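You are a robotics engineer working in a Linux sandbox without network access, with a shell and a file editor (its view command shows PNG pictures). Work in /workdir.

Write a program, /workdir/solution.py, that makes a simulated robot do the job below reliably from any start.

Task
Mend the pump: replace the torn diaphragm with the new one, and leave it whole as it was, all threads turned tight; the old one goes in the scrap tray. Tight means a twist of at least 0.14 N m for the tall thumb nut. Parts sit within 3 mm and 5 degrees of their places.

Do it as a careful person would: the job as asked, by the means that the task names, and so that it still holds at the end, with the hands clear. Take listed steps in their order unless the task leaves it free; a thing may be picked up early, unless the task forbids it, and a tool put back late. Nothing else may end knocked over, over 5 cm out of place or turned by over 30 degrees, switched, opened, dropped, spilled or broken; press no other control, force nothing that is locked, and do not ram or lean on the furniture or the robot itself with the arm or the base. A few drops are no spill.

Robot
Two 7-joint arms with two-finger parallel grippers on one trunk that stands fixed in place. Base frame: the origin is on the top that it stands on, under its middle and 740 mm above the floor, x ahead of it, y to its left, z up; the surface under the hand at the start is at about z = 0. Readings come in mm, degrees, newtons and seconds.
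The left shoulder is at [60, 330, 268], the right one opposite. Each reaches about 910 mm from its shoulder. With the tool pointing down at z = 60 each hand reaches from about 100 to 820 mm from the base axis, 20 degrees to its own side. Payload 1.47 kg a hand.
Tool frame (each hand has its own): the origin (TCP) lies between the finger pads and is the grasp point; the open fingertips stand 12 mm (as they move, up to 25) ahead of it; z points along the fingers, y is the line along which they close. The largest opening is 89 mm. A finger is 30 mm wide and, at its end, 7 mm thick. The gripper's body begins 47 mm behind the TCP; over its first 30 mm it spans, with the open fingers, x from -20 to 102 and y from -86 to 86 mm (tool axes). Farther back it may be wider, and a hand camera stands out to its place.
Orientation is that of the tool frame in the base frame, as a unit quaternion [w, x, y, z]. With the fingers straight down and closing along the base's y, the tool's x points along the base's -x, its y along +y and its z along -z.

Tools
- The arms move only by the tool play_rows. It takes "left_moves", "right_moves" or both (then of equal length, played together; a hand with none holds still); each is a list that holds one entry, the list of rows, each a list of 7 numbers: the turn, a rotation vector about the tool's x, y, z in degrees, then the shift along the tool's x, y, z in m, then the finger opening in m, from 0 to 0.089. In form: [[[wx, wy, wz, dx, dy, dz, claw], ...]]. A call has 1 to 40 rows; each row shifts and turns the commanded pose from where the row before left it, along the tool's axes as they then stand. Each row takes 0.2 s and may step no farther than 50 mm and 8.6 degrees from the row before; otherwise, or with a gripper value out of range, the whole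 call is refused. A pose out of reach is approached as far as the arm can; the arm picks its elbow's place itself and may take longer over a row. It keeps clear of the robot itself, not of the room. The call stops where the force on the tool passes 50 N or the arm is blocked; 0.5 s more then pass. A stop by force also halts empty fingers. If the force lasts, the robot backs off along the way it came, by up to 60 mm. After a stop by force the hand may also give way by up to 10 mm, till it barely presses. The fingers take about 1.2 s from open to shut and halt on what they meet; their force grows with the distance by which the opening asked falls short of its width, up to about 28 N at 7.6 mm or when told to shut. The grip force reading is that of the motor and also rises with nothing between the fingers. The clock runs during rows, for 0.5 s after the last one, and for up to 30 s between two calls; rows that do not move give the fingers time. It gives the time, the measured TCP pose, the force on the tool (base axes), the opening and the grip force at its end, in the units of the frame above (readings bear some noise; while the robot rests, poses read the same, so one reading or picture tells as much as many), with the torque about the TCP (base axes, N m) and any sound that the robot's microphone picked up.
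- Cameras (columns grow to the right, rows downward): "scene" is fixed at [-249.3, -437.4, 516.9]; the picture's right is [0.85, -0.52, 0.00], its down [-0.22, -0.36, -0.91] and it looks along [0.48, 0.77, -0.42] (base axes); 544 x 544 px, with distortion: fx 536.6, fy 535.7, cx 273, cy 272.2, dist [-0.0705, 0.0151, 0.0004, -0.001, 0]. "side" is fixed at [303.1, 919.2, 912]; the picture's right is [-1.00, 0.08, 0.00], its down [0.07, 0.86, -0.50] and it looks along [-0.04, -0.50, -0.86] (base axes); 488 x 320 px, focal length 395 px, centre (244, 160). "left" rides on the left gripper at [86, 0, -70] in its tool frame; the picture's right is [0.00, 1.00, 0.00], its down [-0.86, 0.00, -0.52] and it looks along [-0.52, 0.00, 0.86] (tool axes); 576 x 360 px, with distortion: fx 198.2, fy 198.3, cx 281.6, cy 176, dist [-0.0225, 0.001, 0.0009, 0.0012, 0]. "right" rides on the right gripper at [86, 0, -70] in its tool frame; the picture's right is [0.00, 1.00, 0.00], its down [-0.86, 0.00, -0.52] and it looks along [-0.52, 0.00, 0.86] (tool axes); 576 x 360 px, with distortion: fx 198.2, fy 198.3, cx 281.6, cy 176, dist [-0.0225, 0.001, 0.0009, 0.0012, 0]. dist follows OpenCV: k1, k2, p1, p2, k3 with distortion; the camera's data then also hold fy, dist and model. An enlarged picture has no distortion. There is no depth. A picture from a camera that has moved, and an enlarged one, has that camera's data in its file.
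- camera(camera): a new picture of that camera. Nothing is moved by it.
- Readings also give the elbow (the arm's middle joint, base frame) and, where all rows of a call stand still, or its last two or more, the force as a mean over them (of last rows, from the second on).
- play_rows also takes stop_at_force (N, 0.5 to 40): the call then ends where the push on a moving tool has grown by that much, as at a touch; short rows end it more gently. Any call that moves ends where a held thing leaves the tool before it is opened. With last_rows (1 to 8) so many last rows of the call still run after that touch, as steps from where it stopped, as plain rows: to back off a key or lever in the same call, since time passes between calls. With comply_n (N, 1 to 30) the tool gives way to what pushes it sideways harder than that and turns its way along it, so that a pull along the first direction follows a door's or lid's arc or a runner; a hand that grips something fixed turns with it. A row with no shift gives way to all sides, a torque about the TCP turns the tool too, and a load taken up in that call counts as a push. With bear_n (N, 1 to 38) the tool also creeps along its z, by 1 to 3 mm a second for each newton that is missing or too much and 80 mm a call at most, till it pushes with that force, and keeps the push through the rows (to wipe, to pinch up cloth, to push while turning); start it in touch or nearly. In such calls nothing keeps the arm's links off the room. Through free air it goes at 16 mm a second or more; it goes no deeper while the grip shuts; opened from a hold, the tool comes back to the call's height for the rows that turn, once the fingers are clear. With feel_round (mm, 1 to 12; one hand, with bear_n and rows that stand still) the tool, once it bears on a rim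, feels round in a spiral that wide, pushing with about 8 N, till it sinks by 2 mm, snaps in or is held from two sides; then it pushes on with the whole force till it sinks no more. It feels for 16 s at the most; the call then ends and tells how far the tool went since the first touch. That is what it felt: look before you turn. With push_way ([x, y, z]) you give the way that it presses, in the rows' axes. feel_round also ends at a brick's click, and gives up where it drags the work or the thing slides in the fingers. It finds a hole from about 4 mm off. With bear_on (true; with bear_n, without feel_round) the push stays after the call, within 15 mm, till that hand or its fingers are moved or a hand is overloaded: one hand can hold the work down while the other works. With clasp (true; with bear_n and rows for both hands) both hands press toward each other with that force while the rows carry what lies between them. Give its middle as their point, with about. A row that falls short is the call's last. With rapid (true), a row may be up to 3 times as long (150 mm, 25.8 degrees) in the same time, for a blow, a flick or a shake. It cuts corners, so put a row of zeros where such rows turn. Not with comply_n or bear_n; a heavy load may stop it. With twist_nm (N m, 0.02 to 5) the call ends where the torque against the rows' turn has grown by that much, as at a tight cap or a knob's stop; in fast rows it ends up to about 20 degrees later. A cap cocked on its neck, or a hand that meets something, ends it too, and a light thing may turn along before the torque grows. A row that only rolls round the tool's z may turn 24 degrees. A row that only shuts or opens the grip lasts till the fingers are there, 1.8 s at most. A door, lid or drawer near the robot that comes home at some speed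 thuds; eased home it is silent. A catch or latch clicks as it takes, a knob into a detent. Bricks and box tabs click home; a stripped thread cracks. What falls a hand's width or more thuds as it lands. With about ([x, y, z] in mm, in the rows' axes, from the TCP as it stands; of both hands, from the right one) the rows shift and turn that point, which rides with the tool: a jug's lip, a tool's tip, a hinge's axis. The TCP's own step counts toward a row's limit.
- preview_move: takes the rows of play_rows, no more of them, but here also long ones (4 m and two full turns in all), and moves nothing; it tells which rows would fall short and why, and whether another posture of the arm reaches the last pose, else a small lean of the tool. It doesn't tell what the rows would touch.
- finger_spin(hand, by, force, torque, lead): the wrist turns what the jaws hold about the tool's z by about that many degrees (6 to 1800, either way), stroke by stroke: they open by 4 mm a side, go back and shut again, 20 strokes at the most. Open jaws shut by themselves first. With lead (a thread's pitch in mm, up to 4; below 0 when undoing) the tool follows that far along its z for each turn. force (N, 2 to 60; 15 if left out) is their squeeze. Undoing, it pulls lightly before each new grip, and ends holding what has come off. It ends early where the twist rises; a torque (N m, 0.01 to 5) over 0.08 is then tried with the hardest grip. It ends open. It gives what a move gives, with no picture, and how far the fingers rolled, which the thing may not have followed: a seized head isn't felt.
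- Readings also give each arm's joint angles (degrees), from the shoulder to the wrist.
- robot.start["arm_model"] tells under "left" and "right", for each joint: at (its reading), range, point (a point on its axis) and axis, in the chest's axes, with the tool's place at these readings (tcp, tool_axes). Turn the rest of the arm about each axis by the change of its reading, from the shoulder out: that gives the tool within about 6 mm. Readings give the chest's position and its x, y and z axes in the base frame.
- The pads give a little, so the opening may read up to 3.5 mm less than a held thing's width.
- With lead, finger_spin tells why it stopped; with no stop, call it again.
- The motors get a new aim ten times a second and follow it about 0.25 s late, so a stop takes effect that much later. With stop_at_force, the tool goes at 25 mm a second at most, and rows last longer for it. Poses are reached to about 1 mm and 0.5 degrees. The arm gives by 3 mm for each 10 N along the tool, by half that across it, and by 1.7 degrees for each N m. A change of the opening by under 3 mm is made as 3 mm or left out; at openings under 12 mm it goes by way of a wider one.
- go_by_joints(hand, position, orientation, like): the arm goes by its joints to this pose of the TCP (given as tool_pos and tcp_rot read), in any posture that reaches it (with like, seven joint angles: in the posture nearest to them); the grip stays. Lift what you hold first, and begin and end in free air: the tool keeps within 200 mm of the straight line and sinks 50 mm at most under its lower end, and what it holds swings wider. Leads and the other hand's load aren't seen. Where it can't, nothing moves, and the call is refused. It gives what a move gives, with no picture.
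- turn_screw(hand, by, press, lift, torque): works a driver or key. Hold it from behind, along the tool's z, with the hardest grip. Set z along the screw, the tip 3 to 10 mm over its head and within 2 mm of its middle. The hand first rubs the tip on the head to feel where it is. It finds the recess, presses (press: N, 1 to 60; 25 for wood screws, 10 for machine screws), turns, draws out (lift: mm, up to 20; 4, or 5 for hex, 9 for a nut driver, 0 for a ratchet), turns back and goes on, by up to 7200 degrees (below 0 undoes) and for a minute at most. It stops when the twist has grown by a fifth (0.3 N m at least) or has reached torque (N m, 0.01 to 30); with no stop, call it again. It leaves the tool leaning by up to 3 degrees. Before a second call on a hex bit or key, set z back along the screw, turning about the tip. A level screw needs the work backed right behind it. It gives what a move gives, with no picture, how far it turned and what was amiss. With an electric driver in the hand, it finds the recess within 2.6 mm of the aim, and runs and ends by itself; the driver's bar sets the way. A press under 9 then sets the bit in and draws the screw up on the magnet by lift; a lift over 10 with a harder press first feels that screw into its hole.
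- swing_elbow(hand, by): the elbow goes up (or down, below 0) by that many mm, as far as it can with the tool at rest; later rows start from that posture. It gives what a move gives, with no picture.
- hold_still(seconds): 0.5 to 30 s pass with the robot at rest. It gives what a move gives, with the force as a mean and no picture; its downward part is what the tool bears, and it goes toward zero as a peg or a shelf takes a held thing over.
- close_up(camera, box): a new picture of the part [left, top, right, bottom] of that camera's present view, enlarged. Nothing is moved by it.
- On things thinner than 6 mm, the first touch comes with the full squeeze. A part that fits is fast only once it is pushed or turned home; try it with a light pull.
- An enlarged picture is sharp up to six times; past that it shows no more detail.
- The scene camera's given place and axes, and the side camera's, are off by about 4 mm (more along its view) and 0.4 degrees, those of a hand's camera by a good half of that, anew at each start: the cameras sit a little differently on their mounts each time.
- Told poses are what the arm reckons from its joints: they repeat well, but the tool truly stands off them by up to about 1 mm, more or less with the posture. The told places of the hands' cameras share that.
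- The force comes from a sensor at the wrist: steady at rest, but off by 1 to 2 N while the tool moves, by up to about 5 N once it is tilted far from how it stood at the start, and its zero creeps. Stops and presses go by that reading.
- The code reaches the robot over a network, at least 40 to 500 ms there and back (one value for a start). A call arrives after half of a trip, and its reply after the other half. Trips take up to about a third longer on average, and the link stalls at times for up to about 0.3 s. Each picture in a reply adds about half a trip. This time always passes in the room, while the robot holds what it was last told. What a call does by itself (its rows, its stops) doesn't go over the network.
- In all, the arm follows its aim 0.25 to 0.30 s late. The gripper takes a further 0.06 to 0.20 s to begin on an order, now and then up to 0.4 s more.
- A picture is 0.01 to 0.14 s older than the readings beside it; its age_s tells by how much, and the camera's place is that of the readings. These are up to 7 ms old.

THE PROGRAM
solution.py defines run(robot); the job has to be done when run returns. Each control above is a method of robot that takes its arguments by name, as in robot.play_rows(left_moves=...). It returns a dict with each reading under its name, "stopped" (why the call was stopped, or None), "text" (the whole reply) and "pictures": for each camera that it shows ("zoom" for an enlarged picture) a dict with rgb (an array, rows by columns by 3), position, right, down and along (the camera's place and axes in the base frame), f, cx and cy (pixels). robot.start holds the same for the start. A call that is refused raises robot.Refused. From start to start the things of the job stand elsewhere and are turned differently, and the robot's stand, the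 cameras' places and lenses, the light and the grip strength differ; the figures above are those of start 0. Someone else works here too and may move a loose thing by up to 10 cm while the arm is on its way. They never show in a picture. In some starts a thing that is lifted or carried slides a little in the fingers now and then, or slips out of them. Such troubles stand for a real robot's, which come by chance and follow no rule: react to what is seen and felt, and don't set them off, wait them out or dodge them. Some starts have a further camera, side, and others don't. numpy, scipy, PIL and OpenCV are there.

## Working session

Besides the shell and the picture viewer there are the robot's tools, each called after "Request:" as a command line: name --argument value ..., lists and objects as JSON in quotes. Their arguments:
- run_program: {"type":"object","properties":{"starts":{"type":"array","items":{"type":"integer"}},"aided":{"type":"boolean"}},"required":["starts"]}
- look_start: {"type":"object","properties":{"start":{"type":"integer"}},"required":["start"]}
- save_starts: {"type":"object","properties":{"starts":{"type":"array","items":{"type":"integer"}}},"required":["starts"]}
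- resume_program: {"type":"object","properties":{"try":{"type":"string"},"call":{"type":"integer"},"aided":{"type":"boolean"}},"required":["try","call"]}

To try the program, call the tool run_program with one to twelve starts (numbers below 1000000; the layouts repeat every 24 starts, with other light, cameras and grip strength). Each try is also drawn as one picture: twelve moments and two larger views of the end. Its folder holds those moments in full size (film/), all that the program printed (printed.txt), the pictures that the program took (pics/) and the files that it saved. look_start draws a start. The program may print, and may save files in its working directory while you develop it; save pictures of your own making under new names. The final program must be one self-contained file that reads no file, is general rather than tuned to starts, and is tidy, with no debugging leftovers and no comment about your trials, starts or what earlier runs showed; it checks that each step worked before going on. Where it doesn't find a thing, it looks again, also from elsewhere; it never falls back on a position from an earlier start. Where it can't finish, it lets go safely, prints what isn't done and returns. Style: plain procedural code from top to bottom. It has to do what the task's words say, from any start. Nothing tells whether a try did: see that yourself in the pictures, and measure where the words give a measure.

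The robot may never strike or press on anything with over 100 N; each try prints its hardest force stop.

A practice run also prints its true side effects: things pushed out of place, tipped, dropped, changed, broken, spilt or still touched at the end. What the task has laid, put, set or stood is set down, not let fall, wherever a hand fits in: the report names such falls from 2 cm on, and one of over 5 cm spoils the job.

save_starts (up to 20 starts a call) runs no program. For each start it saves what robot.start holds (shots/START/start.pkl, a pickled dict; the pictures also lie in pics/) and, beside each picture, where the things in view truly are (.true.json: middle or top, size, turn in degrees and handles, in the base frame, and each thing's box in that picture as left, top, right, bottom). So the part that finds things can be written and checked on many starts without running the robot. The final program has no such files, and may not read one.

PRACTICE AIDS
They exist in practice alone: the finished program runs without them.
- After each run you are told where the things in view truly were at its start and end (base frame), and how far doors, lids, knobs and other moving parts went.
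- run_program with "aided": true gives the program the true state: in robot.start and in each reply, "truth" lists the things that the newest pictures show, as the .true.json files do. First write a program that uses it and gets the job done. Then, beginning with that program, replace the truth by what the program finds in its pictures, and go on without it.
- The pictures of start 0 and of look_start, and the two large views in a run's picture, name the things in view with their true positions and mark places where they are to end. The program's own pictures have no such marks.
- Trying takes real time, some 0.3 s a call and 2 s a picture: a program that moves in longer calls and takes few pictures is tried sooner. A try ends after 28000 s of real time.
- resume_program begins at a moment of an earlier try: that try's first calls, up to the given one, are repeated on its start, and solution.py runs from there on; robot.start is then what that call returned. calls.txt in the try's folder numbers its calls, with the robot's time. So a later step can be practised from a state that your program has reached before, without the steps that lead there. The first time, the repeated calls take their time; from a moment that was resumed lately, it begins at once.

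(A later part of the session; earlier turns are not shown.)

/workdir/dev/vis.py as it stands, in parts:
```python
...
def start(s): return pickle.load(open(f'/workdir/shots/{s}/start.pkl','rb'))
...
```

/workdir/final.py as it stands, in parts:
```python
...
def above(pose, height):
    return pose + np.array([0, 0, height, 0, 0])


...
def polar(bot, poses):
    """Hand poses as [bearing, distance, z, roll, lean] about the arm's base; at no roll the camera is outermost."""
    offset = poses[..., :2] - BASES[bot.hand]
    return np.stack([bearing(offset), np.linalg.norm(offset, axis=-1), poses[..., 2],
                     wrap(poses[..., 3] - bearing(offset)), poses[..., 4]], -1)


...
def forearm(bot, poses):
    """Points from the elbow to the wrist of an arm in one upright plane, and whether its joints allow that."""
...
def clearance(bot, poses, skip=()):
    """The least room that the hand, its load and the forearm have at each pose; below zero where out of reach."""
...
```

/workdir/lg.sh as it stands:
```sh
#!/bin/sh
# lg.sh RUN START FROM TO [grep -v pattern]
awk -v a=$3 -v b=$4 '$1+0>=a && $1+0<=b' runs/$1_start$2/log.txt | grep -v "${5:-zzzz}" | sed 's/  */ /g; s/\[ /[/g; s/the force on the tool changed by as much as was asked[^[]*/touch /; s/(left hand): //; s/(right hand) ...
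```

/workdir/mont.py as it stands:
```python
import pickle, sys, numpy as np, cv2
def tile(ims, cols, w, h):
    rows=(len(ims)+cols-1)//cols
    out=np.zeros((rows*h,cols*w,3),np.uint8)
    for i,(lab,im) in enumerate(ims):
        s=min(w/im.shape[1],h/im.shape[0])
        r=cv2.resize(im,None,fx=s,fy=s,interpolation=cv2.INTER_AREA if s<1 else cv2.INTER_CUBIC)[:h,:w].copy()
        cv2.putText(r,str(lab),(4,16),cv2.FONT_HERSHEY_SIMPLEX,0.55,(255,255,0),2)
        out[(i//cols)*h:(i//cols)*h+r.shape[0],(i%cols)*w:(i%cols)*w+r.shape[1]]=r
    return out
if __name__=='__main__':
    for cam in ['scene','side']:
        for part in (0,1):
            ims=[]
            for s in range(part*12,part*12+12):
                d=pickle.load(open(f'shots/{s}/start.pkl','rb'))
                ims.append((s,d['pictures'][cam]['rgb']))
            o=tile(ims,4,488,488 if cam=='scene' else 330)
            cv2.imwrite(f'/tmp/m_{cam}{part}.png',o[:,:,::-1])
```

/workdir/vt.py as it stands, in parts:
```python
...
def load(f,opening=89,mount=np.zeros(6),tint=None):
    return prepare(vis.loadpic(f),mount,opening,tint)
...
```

```bash
cd /workdir && ls runs/022_start5 runs/022_start20; W=200 ./lg.sh 022 20 600 1100 "PREVIEW\|STRAIGHT\|refine\|locate" | tail -110
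```

```text
runs/022_start20:
calls.txt
film
film.png
log.txt
meta.pkl
pics
printed.txt
solution.py

runs/022_start5:
calls.txt
fail1.pkl
fail2.pkl
fail3.pkl
film
film.png
log.txt
meta.pkl
pics
printed.txt
solution.py
 626.2 lower [151.46 47.69 41.5 -26.79 0. ] 5 -> 41.70 
 628.7 pick_up -> True 
 628.7 > insert
 633.4 approach [[211.26 263.88 147.12 368.7 0. ]] 68.50 [0.] -> [211.26 263.88 147.12 368.7 0. ] 
 633.4 pic call 296 at [209.8 264.7 215.6] roll 32 elb 91 TRUTH [('valve pla', [210.0, 265.0, 187.0], -171.0, 0)]
 633.4 pic call 297 at [209.8 264.7 215.6] roll 32 elb 91 TRUTH [('valve pla', [210.0, 264.0, 187.0], -171.0, 0)]
 633.4 held_offset -> [0.84 -0.32 0.63 0.12 0. ] 
 636.5 STOP row 5 touch [209.6 264.6 196.1] F [0.9 0. -2.9] T -0.01 w 16.0
 636.5 lower [210.23 264.26 143.63 368.36 0. ] 4 -> 196.10 
 644.8 STOP row 2 it sank and bears again, or is held from two sides; the comm [210.7 265.1 146.6] F [0.2 -0.9 -2.8] T -0.04 w 16.0
 647.6 insert -> None 
 647.6 put_on -> None cpu1.3
 647.6 > put_on pump head
 647.6 > pick_up pump head
 652.6 approach <(24, 5)> 55 <(24,)> -> [512.8 324. 46.5 44.31 0. ] 
 655.0 pic call 308 at [512.6 323.6 101.4] roll 45 elb -4 TRUTH [('valve pla', [211.0, 265.0, 119.0], -171.0, 0)]
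 658.6 lower [512.63 323.57 46.5 44.55 0. ] 5 -> 46.50 
 661.5 pick_up -> True 
 661.5 > insert
 666.7 approach [[211.07 263.95 168.26 368.49 0. ]] 55.50 [0.] -> [211.07 263.95 168.26 368.49 0. ] 
 666.7 pic call 315 at [211.7 264. 224.3] roll 32 elb -32 TRUTH [('pump head', [204.0, 263.0, 196.0], -172.0, 0)]
 666.7 pic call 316 at [211.7 264. 224.3] roll 32 elb -32 TRUTH [('pump head', [204.0, 263.0, 195.0], -172.0, 0)]
 666.7 held_offset -> [-0.34 -0.29 0.05 0.06 0. ] 
 670.2 STOP row 6 touch [213. 264. 201.6] F [0.5 0. -2.8] T -0.01 w 25.8
 670.2 lower [211.88 264.52 165.04 367.72 0. ] 4 -> 201.60 
 676.4 STOP row 2 it sank and bears again, or is held from two sides; the comm [211. 263.6 167.3] F [0.5 0.5 -2. ] T -0.02 w 25.8
 679.3 insert -> None cpu1.1
 679.3 put_on -> None cpu1.5
 679.3 > put_on first nut
 679.3 > pick_up first nut
 683.9 approach <(48, 5)> 55 <(48,)> -> [245.92 106.78 26. 30. 0. ] 
 687.1 pic call 328 at [245.8 107.3 80.8] roll 80 elb -3 TRUTH [('pump head', [203.0, 263.0, 139.0], -172.0, 0)]
 691.1 lower [245.67 106.69 26. 30. 0. ] 5 -> 26.10 
 693.7 pick_up -> True 
 693.7 > insert
 697.5 approach <(6, 5)> 41.00 [0. 0. 0. 0. 0. 0.] -> [216.84 225.38 173.59 432.78 0. ] 
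 697.5 pic call 335 at [217.3 224.3 214.8] roll 106 elb -10 TRUTH [('tall thum', [217.0, 225.0, 190.0], 28.0, 0)]
 697.5 pic call 336 at [217.3 224.3 214.8] roll 106 elb -10 TRUTH [('tall thum', [218.0, 225.0, 190.0], 28.0, 0)]
 697.5 held_offset -> [0.65 -0.28 -11.94 0. 0. ] 
 701.9 STOP row 6 touch [217.3 224.3 191.8] F [0. 0.4 0.2] T -0.02 w 21.1
 701.9 lower [216.86 225.23 182.28 433.56 0. ] 4 -> 191.80 
 705.0 STOP row 2 it sank and bears again, or is held from two sides; the comm [216.3 225. 185. ] F [0.8 -0.4 0.6] T 0.01 w 21.1
 707.4 insert -> None cpu1.5
 707.4 > fasten first nut
 709.9 approach <(21, 5)> 24 <(21,)> -> [217.51 224.94 186.84 71.3 0. ] 
 709.9 pic call 345 at [217.3 225.3 210.8] roll 105 elb -10 TRUTH [('tall thum', [216.0, 225.0, 160.0], 29.0, 0)]
 712.7 lower [217.02 225.21 186.7 71.28 0. ] 5 -> 186.80 
 713.7 straddle first nut -1 -> (-240, 15.05) 
 774.0 STOP row 5 the torque grew by the amount asked; the commanded pose is n [216.2 225.1 180.9] F [1.8 0.9 0.1] T -0.2 w 21.1
 778.5 STOP row 3 the torque grew by the amount asked; the commanded pose is n [216.5 225.7 180.4] F [0.1 0.2 0.3] T -0.09 w 21.8
 780.7 tighten -240 -> True 
 782.4 fasten -> None 
 782.4 put_on -> None cpu2.3
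 782.4 > put_on second nut
 782.4 > pick_up second nut
 786.7 approach <(48, 5)> 55 <(48,)> -> [343.67 405.38 26. 120. 0. ] 
 788.0 pic call 373 at [343.2 405.5 81.1] roll 105 elb -1 TRUTH [('tall thum', [217.0, 225.0, 154.0], 14.0, 0)]
 791.6 lower [343.98 405.38 26. 120. 0. ] 5 -> 26.00 
 794.3 pick_up -> True 
 794.3 > insert
 798.5 approach <(6, 5)> 41.00 [0. 0. 0. 0. 0. 0.] -> [243.81 285.66 173.2 58.6 0. ] 
 798.5 pic call 380 at [243.3 285.4 213.5] roll 72 elb -15 TRUTH [('tall thum', [244.0, 287.0, 201.0], 14.0, 1)]
 798.5 pic call 381 at [243.3 285.4 213.5] roll 72 elb -15
 798.5 held_offset -> [0.6 -0.19 -0.45 0. 0. ] 
 803.4 STOP row 6 touch [243.4 284.8 179.4] F [0.5 -0.1 -0.5] T -0.01 w 21.1
 803.4 lower [243.1 285.34 170.63 58.63 0. ] 4 -> 179.40 
 807.5 STOP row 2 it sank and bears again, or is held from two sides; the comm [242.2 284.8 172.9] F [0.6 0. 0.7] T -0.01 w 20.7
 809.9 insert -> None cpu2.0
 809.9 > fasten second nut
 812.4 approach <(21, 5)> 24 <(21,)> -> [243.7 285.15 186.68 61.28 0. ] 
 812.4 pic call 390 at [243.3 284.8 211.1] roll 75 elb -22 TRUTH [('tall thum', [216.0, 226.0, 154.0], 14.0, 0), ('tall thum', [243.0, 286.0, 160.0], 13.0, 0)]
 815.2 lower [243.36 285.27 186.51 61.29 0. ] 5 -> 186.40 
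 816.5 straddle second nut -1 -> (-240, 44.96) 
 879.3 STOP row 4 the torque grew by the amount asked; the commanded pose is n [242.5 285. 179.9] F [-1.1 0.2 0.8] T -0.1 w 21.1
 885.4 STOP row 7 the torque grew by the amount asked; the commanded pose is n [243. 285.2 180.5] F [-0.7 0.2 0.7] T -0.09 w 22.1
 887.6 tighten -240 -> True 
 889.5 fasten -> None 
 889.5 put_on -> None cpu2.8
 889.5 > put_on third nut
 889.5 > pick_up third nut
 898.7 approach <(48, 5)> 55 <(48,)> -> [294.59 153.02 27.55 240. 12. ] 
 898.7 pic call 417 at [295.1 153. 82.8] roll -83 elb 26 TRUTH [('tall thum', [217.0, 226.0, 154.0], 14.0, 0), ('tall thum', [243.0, 286.0, 154.0], 3.0, 0)]
 902.3 lower [294.76 153.06 27.55 240. 12. ] 5 -> 27.50 
 905.0 pick_up -> True 
 905.0 > insert
 911.3 approach <(6, 5)> 41.00 [328.57 339.39 287.52 29.07 19.04 67.28] -> [177.93 273.06 174.56 343.75 12. ] 
 911.3 pic call 424 at [177.8 272.6 215.7] roll 10 elb 27 TRUTH [('tall thum', [175.0, 273.0, 182.0], -1.0, 1)]
 911.3 pic call 425 at [177.8 272.6 215.7] roll 10 elb 27
 911.3 held_offset -> [0.16 0.26 -19.75 0. 0. ] 
 914.5 STOP row 5 touch [178.7 272.8 201.4] F [0.2 0. -0.2] T -0.01 w 21.1
 914.5 lower [178.29 273.6 191.33 343.76 12. ] 4 -> 201.40 
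 917.2 STOP row 2 it sank and bears again, or is held from two sides; the comm [177. 273.8 193.7] F [0.9 -0.4 0.5] T -0.01 w 21.1
 919.7 insert -> None cpu1.1
 919.7 > fasten third nut
 922.3 approach <(21, 5)> 24 <(21,)> -> [173.66 275.26 186.52 -25.72 12. ] 
 922.3 pic call 434 at [173.5 275.2 210.3] roll 0 elb 39 TRUTH [('pump head', [203.0, 262.0, 139.0], -172.0, 0), ('tall thum', [173.0, 275.0, 160.0], -1.0, 0)]
 925.1 lower [173.82 274.94 186.46 -25.82 12. ] 5 -> 186.60 
 929.1 straddle third nut -1 -> (-208, 112.00) 
 992.3 STOP row 9 the torque grew by the amount asked; the commanded pose is n [169.8 277.2 183.5] F [0. 0.1 0.8] T -0.04 w 21.1
 994.8 STOP row 8 the arm was blocked (arm near the robot's body); the command [169.4 277. 183.7] F [-0.1 -0.6 0.1] T -0.02 w 32.3
 995.7 STOP row 2 the arm was blocked (arm near the robot's body); the command [169.9 277.2 183.8] F [0. -0.3 -0.1] T -0.02 w 32.3
1026.2 tighten -208 -> False 
1055.4 STOP row 3 the torque grew by the amount asked; the commanded pose is n [169.4 274.1 181.7] F [-1. -0.1 -0.1] T -0.02 w 21.1
1058.0 STOP row 2 the arm was blocked (arm near the robot's body); the command [171. 273.8 181.7] F [0.1 -0.6 -0.2] T -0.02 w 32.3
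1073.0 STOP row 6 the torque grew by the amount asked; the commanded pose is n [169.1 272.4 181.4] F [-0.5 0.2 0.4] T -0.04 w 21.1
1075.2 tighten -208 -> True 
1079.5 fasten -> None 
1079.5 put_on -> None cpu2.4
1082.2 approach -> [180.81 289.66 329.96 320. 0. ] 
1082.2 END cpu 36
```

```bash
cd /workdir && grep -o "pump leaf[^)]*)" runs/022_start20/log.txt | head; grep -n "pump leaf" runs/022_start20/log.txt | cut -c1-90; grep -n -o "^ *[0-9.]* .*vacuum pu[^)]*)" runs/022_start20/log.txt | sed 's/pic call.*TRUTH//' | cut -c1-150; echo; grep -n -o "^ *[0-9.]* .*vacuum pu[^)]*)" runs/022_start23/log.txt | sed 's/pic call.*TRUTH//' | cut -c1-150
```

```text
pump leaf', [337.0, -38.0, 133.0], -133.0, 0)
pump leaf', [354.0, -51.0, 133.0], -130.0, 0)
2:   2.6    pic call 3 at [304.8 388.3 469.5] roll 135 elb -12 TRUTH [('vacuum pu', [270.0
195: 622.6      pic call 289 at [151.5  47.   96.3] roll 45 elb -4 TRUTH [('new diaph', [2
2:   2.6     [('vacuum pu', [270.0, 272.0, 78.0], -171.0, 0)
109: 459.3       [('vacuum pu', [270.0, 273.0, 78.0], -171.0, 0)

2:   3.2     [('vacuum pu', [272.0, 369.0, 78.0], 173.0, 0)
107: 537.1       [('vacuum pu', [269.0, 365.0, 78.0], 170.0, 0)
265: 925.2       [('vacuum pu', [269.0, 366.0, 78.0], 170.0, 0)
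```

```bash
cd /workdir && tail -50 runs/022_start20/calls.txt | cut -c1-260
```

```text
433 925.1 s play_rows
434 925.2 s preview_move
435 925.3 s preview_move
436 929.1 s play_rows
437 935.2 s play_rows
438 939.0 s play_rows
439 941.8 s play_rows
440 948.0 s play_rows
441 951.8 s play_rows
442 954.5 s play_rows
443 960.7 s play_rows
444 964.6 s play_rows
445 967.2 s play_rows
446 978.0 s play_rows
447 981.9 s play_rows
448 982.7 s play_rows
449 984.3 s play_rows
450 986.0 s play_rows
451 987.0 s play_rows
452 992.3 s play_rows
453 994.8 s play_rows
454 995.7 s play_rows
455 1001.9 s play_rows
456 1004.8 s play_rows
457 1005.6 s play_rows
458 1011.9 s play_rows
459 1015.2 s play_rows
460 1016.0 s play_rows
461 1022.4 s play_rows
462 1025.2 s play_rows
463 1026.2 s play_rows
464 1033.8 s play_rows
465 1038.1 s play_rows
466 1040.3 s play_rows
467 1047.1 s play_rows
468 1051.0 s play_rows
469 1053.5 s play_rows
470 1055.4 s play_rows
471 1057.0 s play_rows
472 1058.0 s play_rows
473 1065.6 s play_rows
474 1068.7 s play_rows
475 1069.5 s play_rows
476 1073.0 s play_rows
477 1074.4 s play_rows
478 1075.2 s play_rows
479 1078.7 s play_rows
480 1079.5 s play_rows
481 1079.8 s preview_move
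482 1082.2 s play_rows
```

```bash
cd /workdir && W=200 ./lg.sh 022 20 330 625 "refine\|locate" | grep -v "^[0-9. ]*lower" | cut -c1-200 | tail -75
```

```text
 454.4 unscrew -> None 
 454.4 > pick_up third nut
 457.4 STRAIGHT 21 -> [26. -66. 0. 164. 0. 94. -0.]
 459.3 approach <(6, 5)> 30 [330.64 337.33 285.49 27.16 20.96 69.22] -> [178.23 272.06 174.87 344.37 12. ] 
 459.3 pic call 184 at [179. 271.3 204.2] roll 10 elb -20 TRUTH [('vacuum pu', [270.0, 273.0, 78.0], -171.0, 0), ('valve pla', [211.0, 264.0, 119.0], -171.0, 0), ('pump head', [203.0, 263.0, 139.0], -
 466.9 pick_up -> True 
 466.9 > park
 473.7 approach 30 -> [291.41 153.28 27.55 -141.42 12. ] cpu1.0
 476.5 STOP row 6 touch [291.9 153.1 27.8] F [-0.2 0.7 1. ] T -0.01 w 21.8
 479.2 pic call 196 at [291.7 152.7 83.2] roll -104 elb 7 TRUTH [('tall thum', [297.0, 157.0, 13.0], -111.0, 0)]
 479.2 park -> None cpu1.4
 479.2 take_off -> None cpu2.6
 479.2 > take_off pump head
 479.2 > pick_up pump head
 483.9 approach <(12, 5)> 70 <(12,)> -> [211.31 264.39 167.85 249.12 0. ] 
 483.9 pic call 200 at [211.9 264.3 237.2] roll -87 elb 65
 491.7 pick_up -> True 
 491.7 > park
 497.1 approach 30 -> [511.12 324.2 46.5 -75.74 0. ] 
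 499.9 STOP row 6 touch [511.5 324.3 46.3] F [0. 0.4 -2.8] T 0.0 w 25.5
 502.6 pic call 211 at [511.6 324.6 101.5] roll -75 elb -19 TRUTH [('pump head', [507.0, 319.0, 18.0], -136.0, 0)]
 502.6 park -> None cpu1.1
 502.6 take_off -> None cpu1.5
 502.6 > take_off valve plate
 502.6 > pick_up valve plate
 506.4 STRAIGHT -28 -> [2. 7. -1. 131. 0. 42. -75.]
 511.0 approach <(2, 5)> 70 [0. 0.] -> [211.12 264.2 146.8 368.81 0. ] 
 511.0 pic call 217 at [211.5 263.8 216.6] roll 32 elb -114
 518.9 pick_up -> True 
 518.9 > park
 524.3 approach 30 -> [151.5 47.9 41.5 -27.03 0. ] 
 527.3 STOP row 7 touch [151.5 47.6 42.5] F [0. 0.2 -3.1] T -0.01 w 16.0
 529.7 pic call 228 at [151.2 47. 98.1] roll 45 elb -84 TRUTH [('valve pla', [151.0, 48.0, 14.0], 153.0, 0)]
 529.7 park -> None cpu1.1
 529.7 take_off -> None cpu1.5
 529.7 > scrap torn diaphragm
 529.7 > pick_up torn diaphragm
 534.3 STRAIGHT 40 -> [69. -21. 3. 162. 2. 39. 44.]
 538.8 approach <(3, 5)> 70 [112.83 125.21 359.7 ] -> [215.29 267.14 132.94 400.57 12. ] 
 538.8 pic call 235 at [215.6 267.4 202.5] roll 63 elb 46 TRUTH [('torn diap', [211.0, 264.0, 107.0], -171.0, 0)]
 546.8 pick_up -> True 
 552.3 approach 55 <(756,)> -> [314.08 564.59 36.55 102. 12. ] 
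 552.3 pic call 242 at [313.5 565.3 91.4] roll 59 elb 54 TRUTH [('torn diap', [315.0, 560.0, 65.0], -109.0, 0)]
 555.9 STOP row 6 touch [313.7 565.1 37.3] F [0.2 0.6 0.3] T -0.01 w 15.3
 558.6 pic call 247 at [313.8 565.2 92.3] roll 59 elb 63 TRUTH [('torn diap', [315.0, 560.0, 11.0], -109.0, 0), ('scrap tra', [316.0, 559.0, 13.0], -130.0, 0)]
 558.6 scrap -> None cpu1.8
 558.6 > put_on new diaphragm
 558.6 > pick_up new diaphragm
 563.5 STRAIGHT -66 -> [-35. -5. -13. 147. 12. 46. 46.]
 574.8 approach <(48, 5)> 55 <(48,)> -> [-242.13 34.85 50.55 277. 12. ] 
 577.3 STRAIGHT 103 -> [25. -29. 102. 127. 41. 64. 19.]
 577.3 pic call 259 at [-242.5 34.9 105.1] roll 53 elb -122
 583.6 pick_up -> True cpu1.1
 583.6 > insert
 588.5 STRAIGHT 107 -> [27. -57. 93. 125. 64. 81. 4.]
 598.5 approach <(3, 5)> 71.50 [112.21 125.83 359.06] -> [215.19 267.15 133.38 400.87 12. ] cpu1.3
 598.5 pic call 272 at [215. 267.1 205.4] roll 63 elb 165 TRUTH [('new diaph', [212.0, 264.0, 180.0], -12.0, 0)]
 604.2 STOP row 18 touch [215. 266.6 133.2] F [0.4 0.3 0. ] T -0.01 w 15.3
 607.0 insert -> None cpu1.4
 607.0 put_on -> None cpu2.6
 607.0 > put_on valve plate
 607.0 > pick_up valve plate
 610.0 STRAIGHT 146 -> [-113. 83. 139. 162. -29. 96. 97.]
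 614.5 approach <(4, 5)> 55 [221.53 1221.53 0. 1000. ] -> [151.54 47.48 41.5 -26.64 0. ] 
 622.6 STRAIGHT 116 -> [70. -21. 2. 162. 1. 39. 44.]
 622.6 pic call 289 at [151.5 47. 96.3] roll 45 elb -4 TRUTH [('new diaph', [212.0, 264.0, 107.0], -12.0, 0), ('pump leaf', [354.0, -51.0, 133.0], -130.0, 0)]
```

```bash
cd /workdir && python3 -c "
import pickle
s=pickle.load(open('shots/0/start.pkl','rb'))
for h in ('left','right'):
    m=s['arm_model'][h]
    print(h,[ (j['range']) for j in (m['joints'] if 'joints' in m else m)] if not isinstance(m,dict) or 'joints' in m else m)
" 2>&1 | cut -c1-900; grep -H STRAIGHT runs/022_*/log.txt | sed 's/runs.022_//; s/.log.txt//' | tr -s ' ' | awk '{s=$0; gsub(/[\[\]]/," ",s); n=split(s,a," "); j3=a[n-4]+0; if (j3>20||j3<-20) print}' | cut -c1-150; echo; grep -H STRAIGHT runs/022_*/log.txt | tr -s ' ' | awk '{for(i=1;i<=NF;i++) if($i=="STRAIGHT") {v=$(i+1); if(v<0)v=-v; h[int(v/20)*20]++}} END{for(k in h) print k,h[k]}' | sort -n; grep -H "blocked" runs/022_*/log.txt | cut -c1-200
```

```text
left {'at': [-47.5, -28.19, 19.65, 118.1, 9.11, 88.68, 149.72], 'range': [[-175.0, 175.0], [-116.0, 118.0], [-175.0, 175.0], [-3.0, 181.0], [-175.0, 175.0], [-95.0, 178.0], [-175.0, 175.0]], 'point': [[60.0, 330.0, 0.0], [60.0, 330.0, 0.0], [-33.5, 228.0, 258.3], [9.0, 248.2, 281.6], [312.5, 410.8, 350.3], [312.5, 410.8, 350.3], [378.2, 449.1, 253.4]], 'axis': [[0.0, 0.0, -1.0], [-0.7372, 0.6756, 0.0], [0.3191, 0.3482, -0.8814], [-0.494, 0.8548, 0.1589], [-0.8638, -0.5034, 0.0227], [-0.5035, 0.864, 0.0006], [0.0, -0.0007, 1.0]], 'slides': [False, False, False, False, False, False, False], 'tcp': [378.2, 449.2, 103.6], 'tool_axes': [[-1.0, 0.0009, 0.0], [0.0009, 1.0, 0.0007], [0.0, 0.0007, -1.0]]}
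right {'at': [49.3, -4.34, 5.41, 95.16, 0.41, 89.16, -125.32], 'range': [[-175.0, 175.0], [-116.0, 118.0], [-175.0, 175.0], [-3.0, 181.0], [-175.0, 175.0], [-95.0, 178.0], [-175.0, 175.0]], 'point': [[60.0, -330.0, 0.0], [60.0, -330.0, 0.0], [45.5, -346.8, 292.2], [75.8, -304.1, 296.2], [273.9, -23.4, 368.6], [273.9, -23.4, 368.6], [317.8, 38.7, 271.6]], 'axis': [[0.0, 0.0, 1.0], [-0.7582, 0.6521, 0.0], [-0.0494, -0.0574, 0.9971], [-0.8161, 0.5779, -0.0071], [0.5779, 0.816, -0.0147], [-0.816, 0.578, 0.0], [0.0, 0.0, -1.0]], 'slides': [False, False, False, False, False, False, False], 'tcp': [317.8, 38.7, 121.8], 'tool_axes': [[-1.0, -0.0002, 0.0], [-0.0002, 1.0, 0.0], [0.0, 0.0, -1.0]]}
start12: 302.9 STRAIGHT -21 -> [ 4. -2. -21. 146. -1. 36. -44.]
start18: 563.0 STRAIGHT 107 -> [ 27. -28. 99. 130. 26. 60. -39.]
start18: 572.8 STRAIGHT 106 -> [ 22. -31. 105. 130. 30. 58. -41.]
start20: 577.3 STRAIGHT 103 -> [ 25. -29. 102. 127. 41. 64. 19.]
start20: 588.5 STRAIGHT 107 -> [ 27. -57. 93. 125. 64. 81. 4.]
start20: 610.0 STRAIGHT 146 -> [-113. 83. 139. 162. -29. 96. 97.]
start5: 458.6 STRAIGHT 108 -> [ 19. -17. 107. 133. 23. 44. 28.]
start9: 66.3 STRAIGHT 52 -> [107. -12. 23. 134. 6. 57. 106.]
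start9: 483.1 STRAIGHT 72 -> [ 53. -10. 72. 143. 14. 41. 46.]
start9: 489.7 STRAIGHT 94 -> [ 32. -13. 94. 144. 21. 38. 41.]
start9: 489.7 STRAIGHT 94 -> [ 32. -13. 94. 144. 21. 38. 41.]

20 102
40 42
60 15
80 6
100 9
140 1
runs/022_start20/log.txt: 994.8      STOP row 8 (left hand): the arm was blocked (arm near the robot's body); the command [169.4 277.  183.7] F [-0.1 -0.6  0.1] T -0.02 w 32.3
runs/022_start20/log.txt: 995.7      STOP row 2 (left hand): the arm was blocked (arm near the robot's body); the command [169.9 277.2 183.8] F [ 0.  -0.3 -0.1] T -0.02 w 32.3
runs/022_start20/log.txt:1058.0      STOP row 2 (left hand): the arm was blocked (arm near the robot's body); the command [171.  273.8 181.7] F [ 0.1 -0.6 -0.2] T -0.02 w 32.3
```

```bash
cd /workdir && W=200 ./lg.sh 022 23 150 540 "refine\|locate\|STRAIGHT" | cut -c1-220 | tail -45;  W=200 ./lg.sh 022 20 200 460 "refine\|locate\|STRAIGHT" | cut -c1-220 | tail -15
```

```text
 252.5 > pick_up first nut
 256.8 approach <(6, 5)> 30 [249.23 198.59 148.68 104.52 153.81 203.79] -> [209.94 343.07 174.68 417.24 12. ] 
 256.8 pic call 89 at [210.4 342.8 203.7] roll 52 elb -90 TRUTH [('tall thum', [208.0, 338.0, 160.0], 47.0, 0)]
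 260.3 lower [209.88 343.1 174.85 417.33 12. ] 5 -> 174.20 
 263.1 lower [209.88 343.1 183.85 417.33 12. ] 5 -> 183.30 
 264.6 pick_up -> True 
 264.6 > park
 269.4 approach 30 -> [297.25 502.67 27.55 80.36 12. ] 
 272.2 STOP row 6 touch [297.4 503.3 27.6] F [-0.4 -0.5 0.9] T 0.0 w 21.1
 272.2 lower [297.25 502.67 23.55 80.36 12. ] -> 27.60 
 274.8 pic call 101 at [297.2 502.9 82.7] roll 44 elb 2 TRUTH [('tall thum', [297.0, 498.0, 13.0], 68.0, 0)]
 274.8 park -> None 
 274.8 take_off -> None cpu2.1
 274.8 > take_off second nut
 274.8 > unscrew second nut
 279.3 approach <(21, 5)> 24 <(21,)> -> [249.83 389.42 180.8 62.38 0. ] 
 279.3 pic call 105 at [249.9 389.2 204.9] roll 45 elb -52
 282.3 lower [249.02 389.09 180.79 62.36 0. ] 5 -> 180.20 
 284.7 straddle second nut 1 -> (240, -165.04) 
 347.7 unscrew -> None 
 347.7 > pick_up second nut
 350.6 approach <(6, 5)> 30 [0. 0. 0. 0. 0. 0.] -> [249.02 389.09 173.29 42.22 0. ] 
 350.6 pic call 127 at [249.2 388.9 202.7] roll 25 elb -25 TRUTH [('tall thum', [250.0, 388.0, 160.0], -6.0, 0)]
 354.3 lower [248.79 389.55 172.98 42.72 0. ] 5 -> 172.70 
 357.0 lower [248.79 389.55 181.98 42.72 0. ] 5 -> 181.60 
 358.5 pick_up -> True 
 358.5 > park
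 362.6 approach 30 -> [367.44 473.63 26. 70.04 0. ] 
 365.7 STOP row 7 touch [367.7 473.3 25.8] F [-0.1 -0.3 0.3] T 0.01 w 21.1
 365.7 lower [367.44 473.63 22. 70.04 0. ] -> 25.80 
 368.5 pic call 139 at [368. 474.1 80.8] roll 45 elb -7 TRUTH [('tall thum', [368.0, 473.0, 13.0], 23.0, 0)]
 368.5 park -> None 
 368.5 take_off -> None cpu1.8
 368.5 > take_off third nut
 368.5 > unscrew third nut
 373.3 approach <(21, 5)> 24 <(21,)> -> [178.3 398.56 180.48 30.09 12. ] 
 373.3 pic call 143 at [178.5 398.4 203.2] roll 0 elb 14
 376.3 lower [178.99 398.02 180.73 29.75 12. ] 5 -> 180.20 
 376.3 PREVIEW 18 row 18 (row 18: the arm would meet the robot's body; short by 0.0 mm and 5.0 degrees; no clear posture reaches the last pose from here; it does with t
 376.3 PREVIEW 18 row 18 (row 18: the arm would meet the robot's body; short by 0.0 mm and 6.0 degrees; no clear posture reaches the last pose from here; it does with t
 380.9 straddle third nut 1 -> (240, -120.05) 
 530.8 unscrew -> None 
 530.8 > pick_up third nut
 537.1 approach <(6, 5)> 30 [181.13 231.54 282.69 170.54 121.07 72.24] -> [183.94 397.36 174.78 352.4 12. ] 
 537.1 pic call 182 at [184.4 396.7 204.6] roll -36 elb 60 TRUTH [('vacuum pu', [269.0, 365.0, 78.0], 170.0, 0), ('valve pla', [210.0, 376.0, 119.0], 170.0, 0), ('pump head', [203.0, 377.0, 139.0], 17
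 270.6 pic call 129 at [342.5 406.3 81.9] roll 75 elb 47 TRUTH [('tall thum', [343.0, 406.0, 13.0], 74.0, 0)]
 270.6 park -> None 
 270.6 take_off -> None cpu1.3
 270.6 > take_off third nut
 270.6 > unscrew third nut
 279.7 approach <(21, 5)> 24 <(21,)> -> [173.23 272.53 180.84 -26.91 12. ] 
 279.7 pic call 135 at [173.6 272.2 204.8] roll 0 elb -10
 282.5 lower [173.43 273.41 180.81 -26.52 12. ] 5 -> 181.40 
 282.5 PREVIEW 17 row 14.. (row 14: the arm would meet the robot's body; short by 0.0 mm and 7.0 degrees; no clear posture reaches the last pose from here; it does with
 282.5 PREVIEW 17 row 13.. (row 13: the arm would meet the robot's body; short by 0.0 mm and 4.0 degrees; no clear posture reaches the last pose from here; it does with
 286.6 straddle third nut 1 -> (184, -96.00) 
 454.4 unscrew -> None 
 454.4 > pick_up third nut
 459.3 approach <(6, 5)> 30 [330.64 337.33 285.49 27.16 20.96 69.22] -> [178.23 272.06 174.87 344.37 12. ] 
 459.3 pic call 184 at [179. 271.3 204.2] roll 10 elb -20 TRUTH [('vacuum pu', [270.0, 273.0, 78.0], -171.0, 0), ('valve pla', [211.0, 264.0, 119.0], -171.0, 0), ('pump head', [203.0, 263.0, 139.0], -
```

```bash
cd /workdir && cat pl.py | head -60; grep PREVIEW runs/022_start5/log.txt | tail -4 | cut -c1-300; cat > /tmp/f.py <<'E'
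exec(open('/workdir/pl.py').read())
import pickle
for k in (3,):
    v, reply, a, kw = pickle.load(open(f'/workdir/runs/022_start5/fail{k}.pkl','rb'))
    bot = SimpleNamespace(**v); bot.reply = reply
    goals = np.array(a[0]); print(goals, a[1:], kw)
    print(polar(bot, goals), clearance(bot, goals, a[2]), clearance(bot, above(goals, a[1]), a[2]), forearm(bot, goals)[1])
    print({n: p.round() for n, p in bot.at.items()})
E
python3 /tmp/f.py
```

```text
import sys,json,glob,time,os,pickle
sys.path.insert(0,'dev')
import vis
from mont import tile
exec(''.join(open(f'src/{f}.py').read() for f in ('a_shapes','b_vision','c_motion','d_job')))
np.set_printoptions(suppress=True,precision=1,linewidth=200)
def loadp(f,opening=89,mount=np.zeros(6),tint=None): return prepare(vis.loadpic(f),mount,opening,tint)
def views_of(d,n=8):
    fs=sorted(f for f in glob.glob(d+'/pics/*.png') if ('left' in f[-9:] or 'right' in f[-10:]) and '/000_' not in f)[:n]
    return [loadp(f) for f in fs]
def failed(path):
    v,reply,a,k=pickle.load(open(path,'rb'))
    return SimpleNamespace(**v,reply=reply),a,k
 433.8        PREVIEW 34 row 30 (row 30: the arm would meet the robot's body; short by 21.0 mm and 0.0 degrees; another posture of the arm reaches the last pose)
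 458.6        PREVIEW 22 row 6 (row 6: the arm would meet the robot's body; short by 21.0 mm and 0.0 degrees; another posture of the arm reaches the last pose)
[[ -30.7 -137.    41.5  124.5    0. ]
 [ -33.5 -132.9   43.1  124.5   12. ]
 [ -30.7 -137.    41.5  304.5    0. ]
 [ -27.9 -141.1   43.1  304.5   12. ]] (55, ['valve plate', 'board', 'tray'], array([   0. , 1000. ,  415.7, 1415.7])) {}
[[ 115.2  213.3   41.5    9.4    0. ]
 [ 115.4  218.2   43.1    9.1   12. ]
 [ 115.2  213.3   41.5 -170.6    0. ]
 [ 114.9  208.3   43.1 -170.4   12. ]] [-100.    -8.2 -100.  -100. ] [  16.9    7.8   50.4 -100. ] [False  True False False]
{'pump': array([157., -40.,   1.,  80.]), 'torn diaphragm': array([ 231., -622.,    4.,  -30.]), 'valve plate': array([ -31., -137.,    0.,  125.]), 'pump head': array([-204.,   20.,    0., -219.]), 'first nut': array([ 73., 128.,   0.,   0.]), 'second nut': array([ 252., -110.,    0.,    0.]), 'third nut': array([227., 214.,   0.,   0.]), 'tray': array([ 231., -622.,    0.,   74.]), 'board': array([199.,  98.,   0., 344.]), 'new diaphragm': array([157., -40., 101.,  80.])}
```

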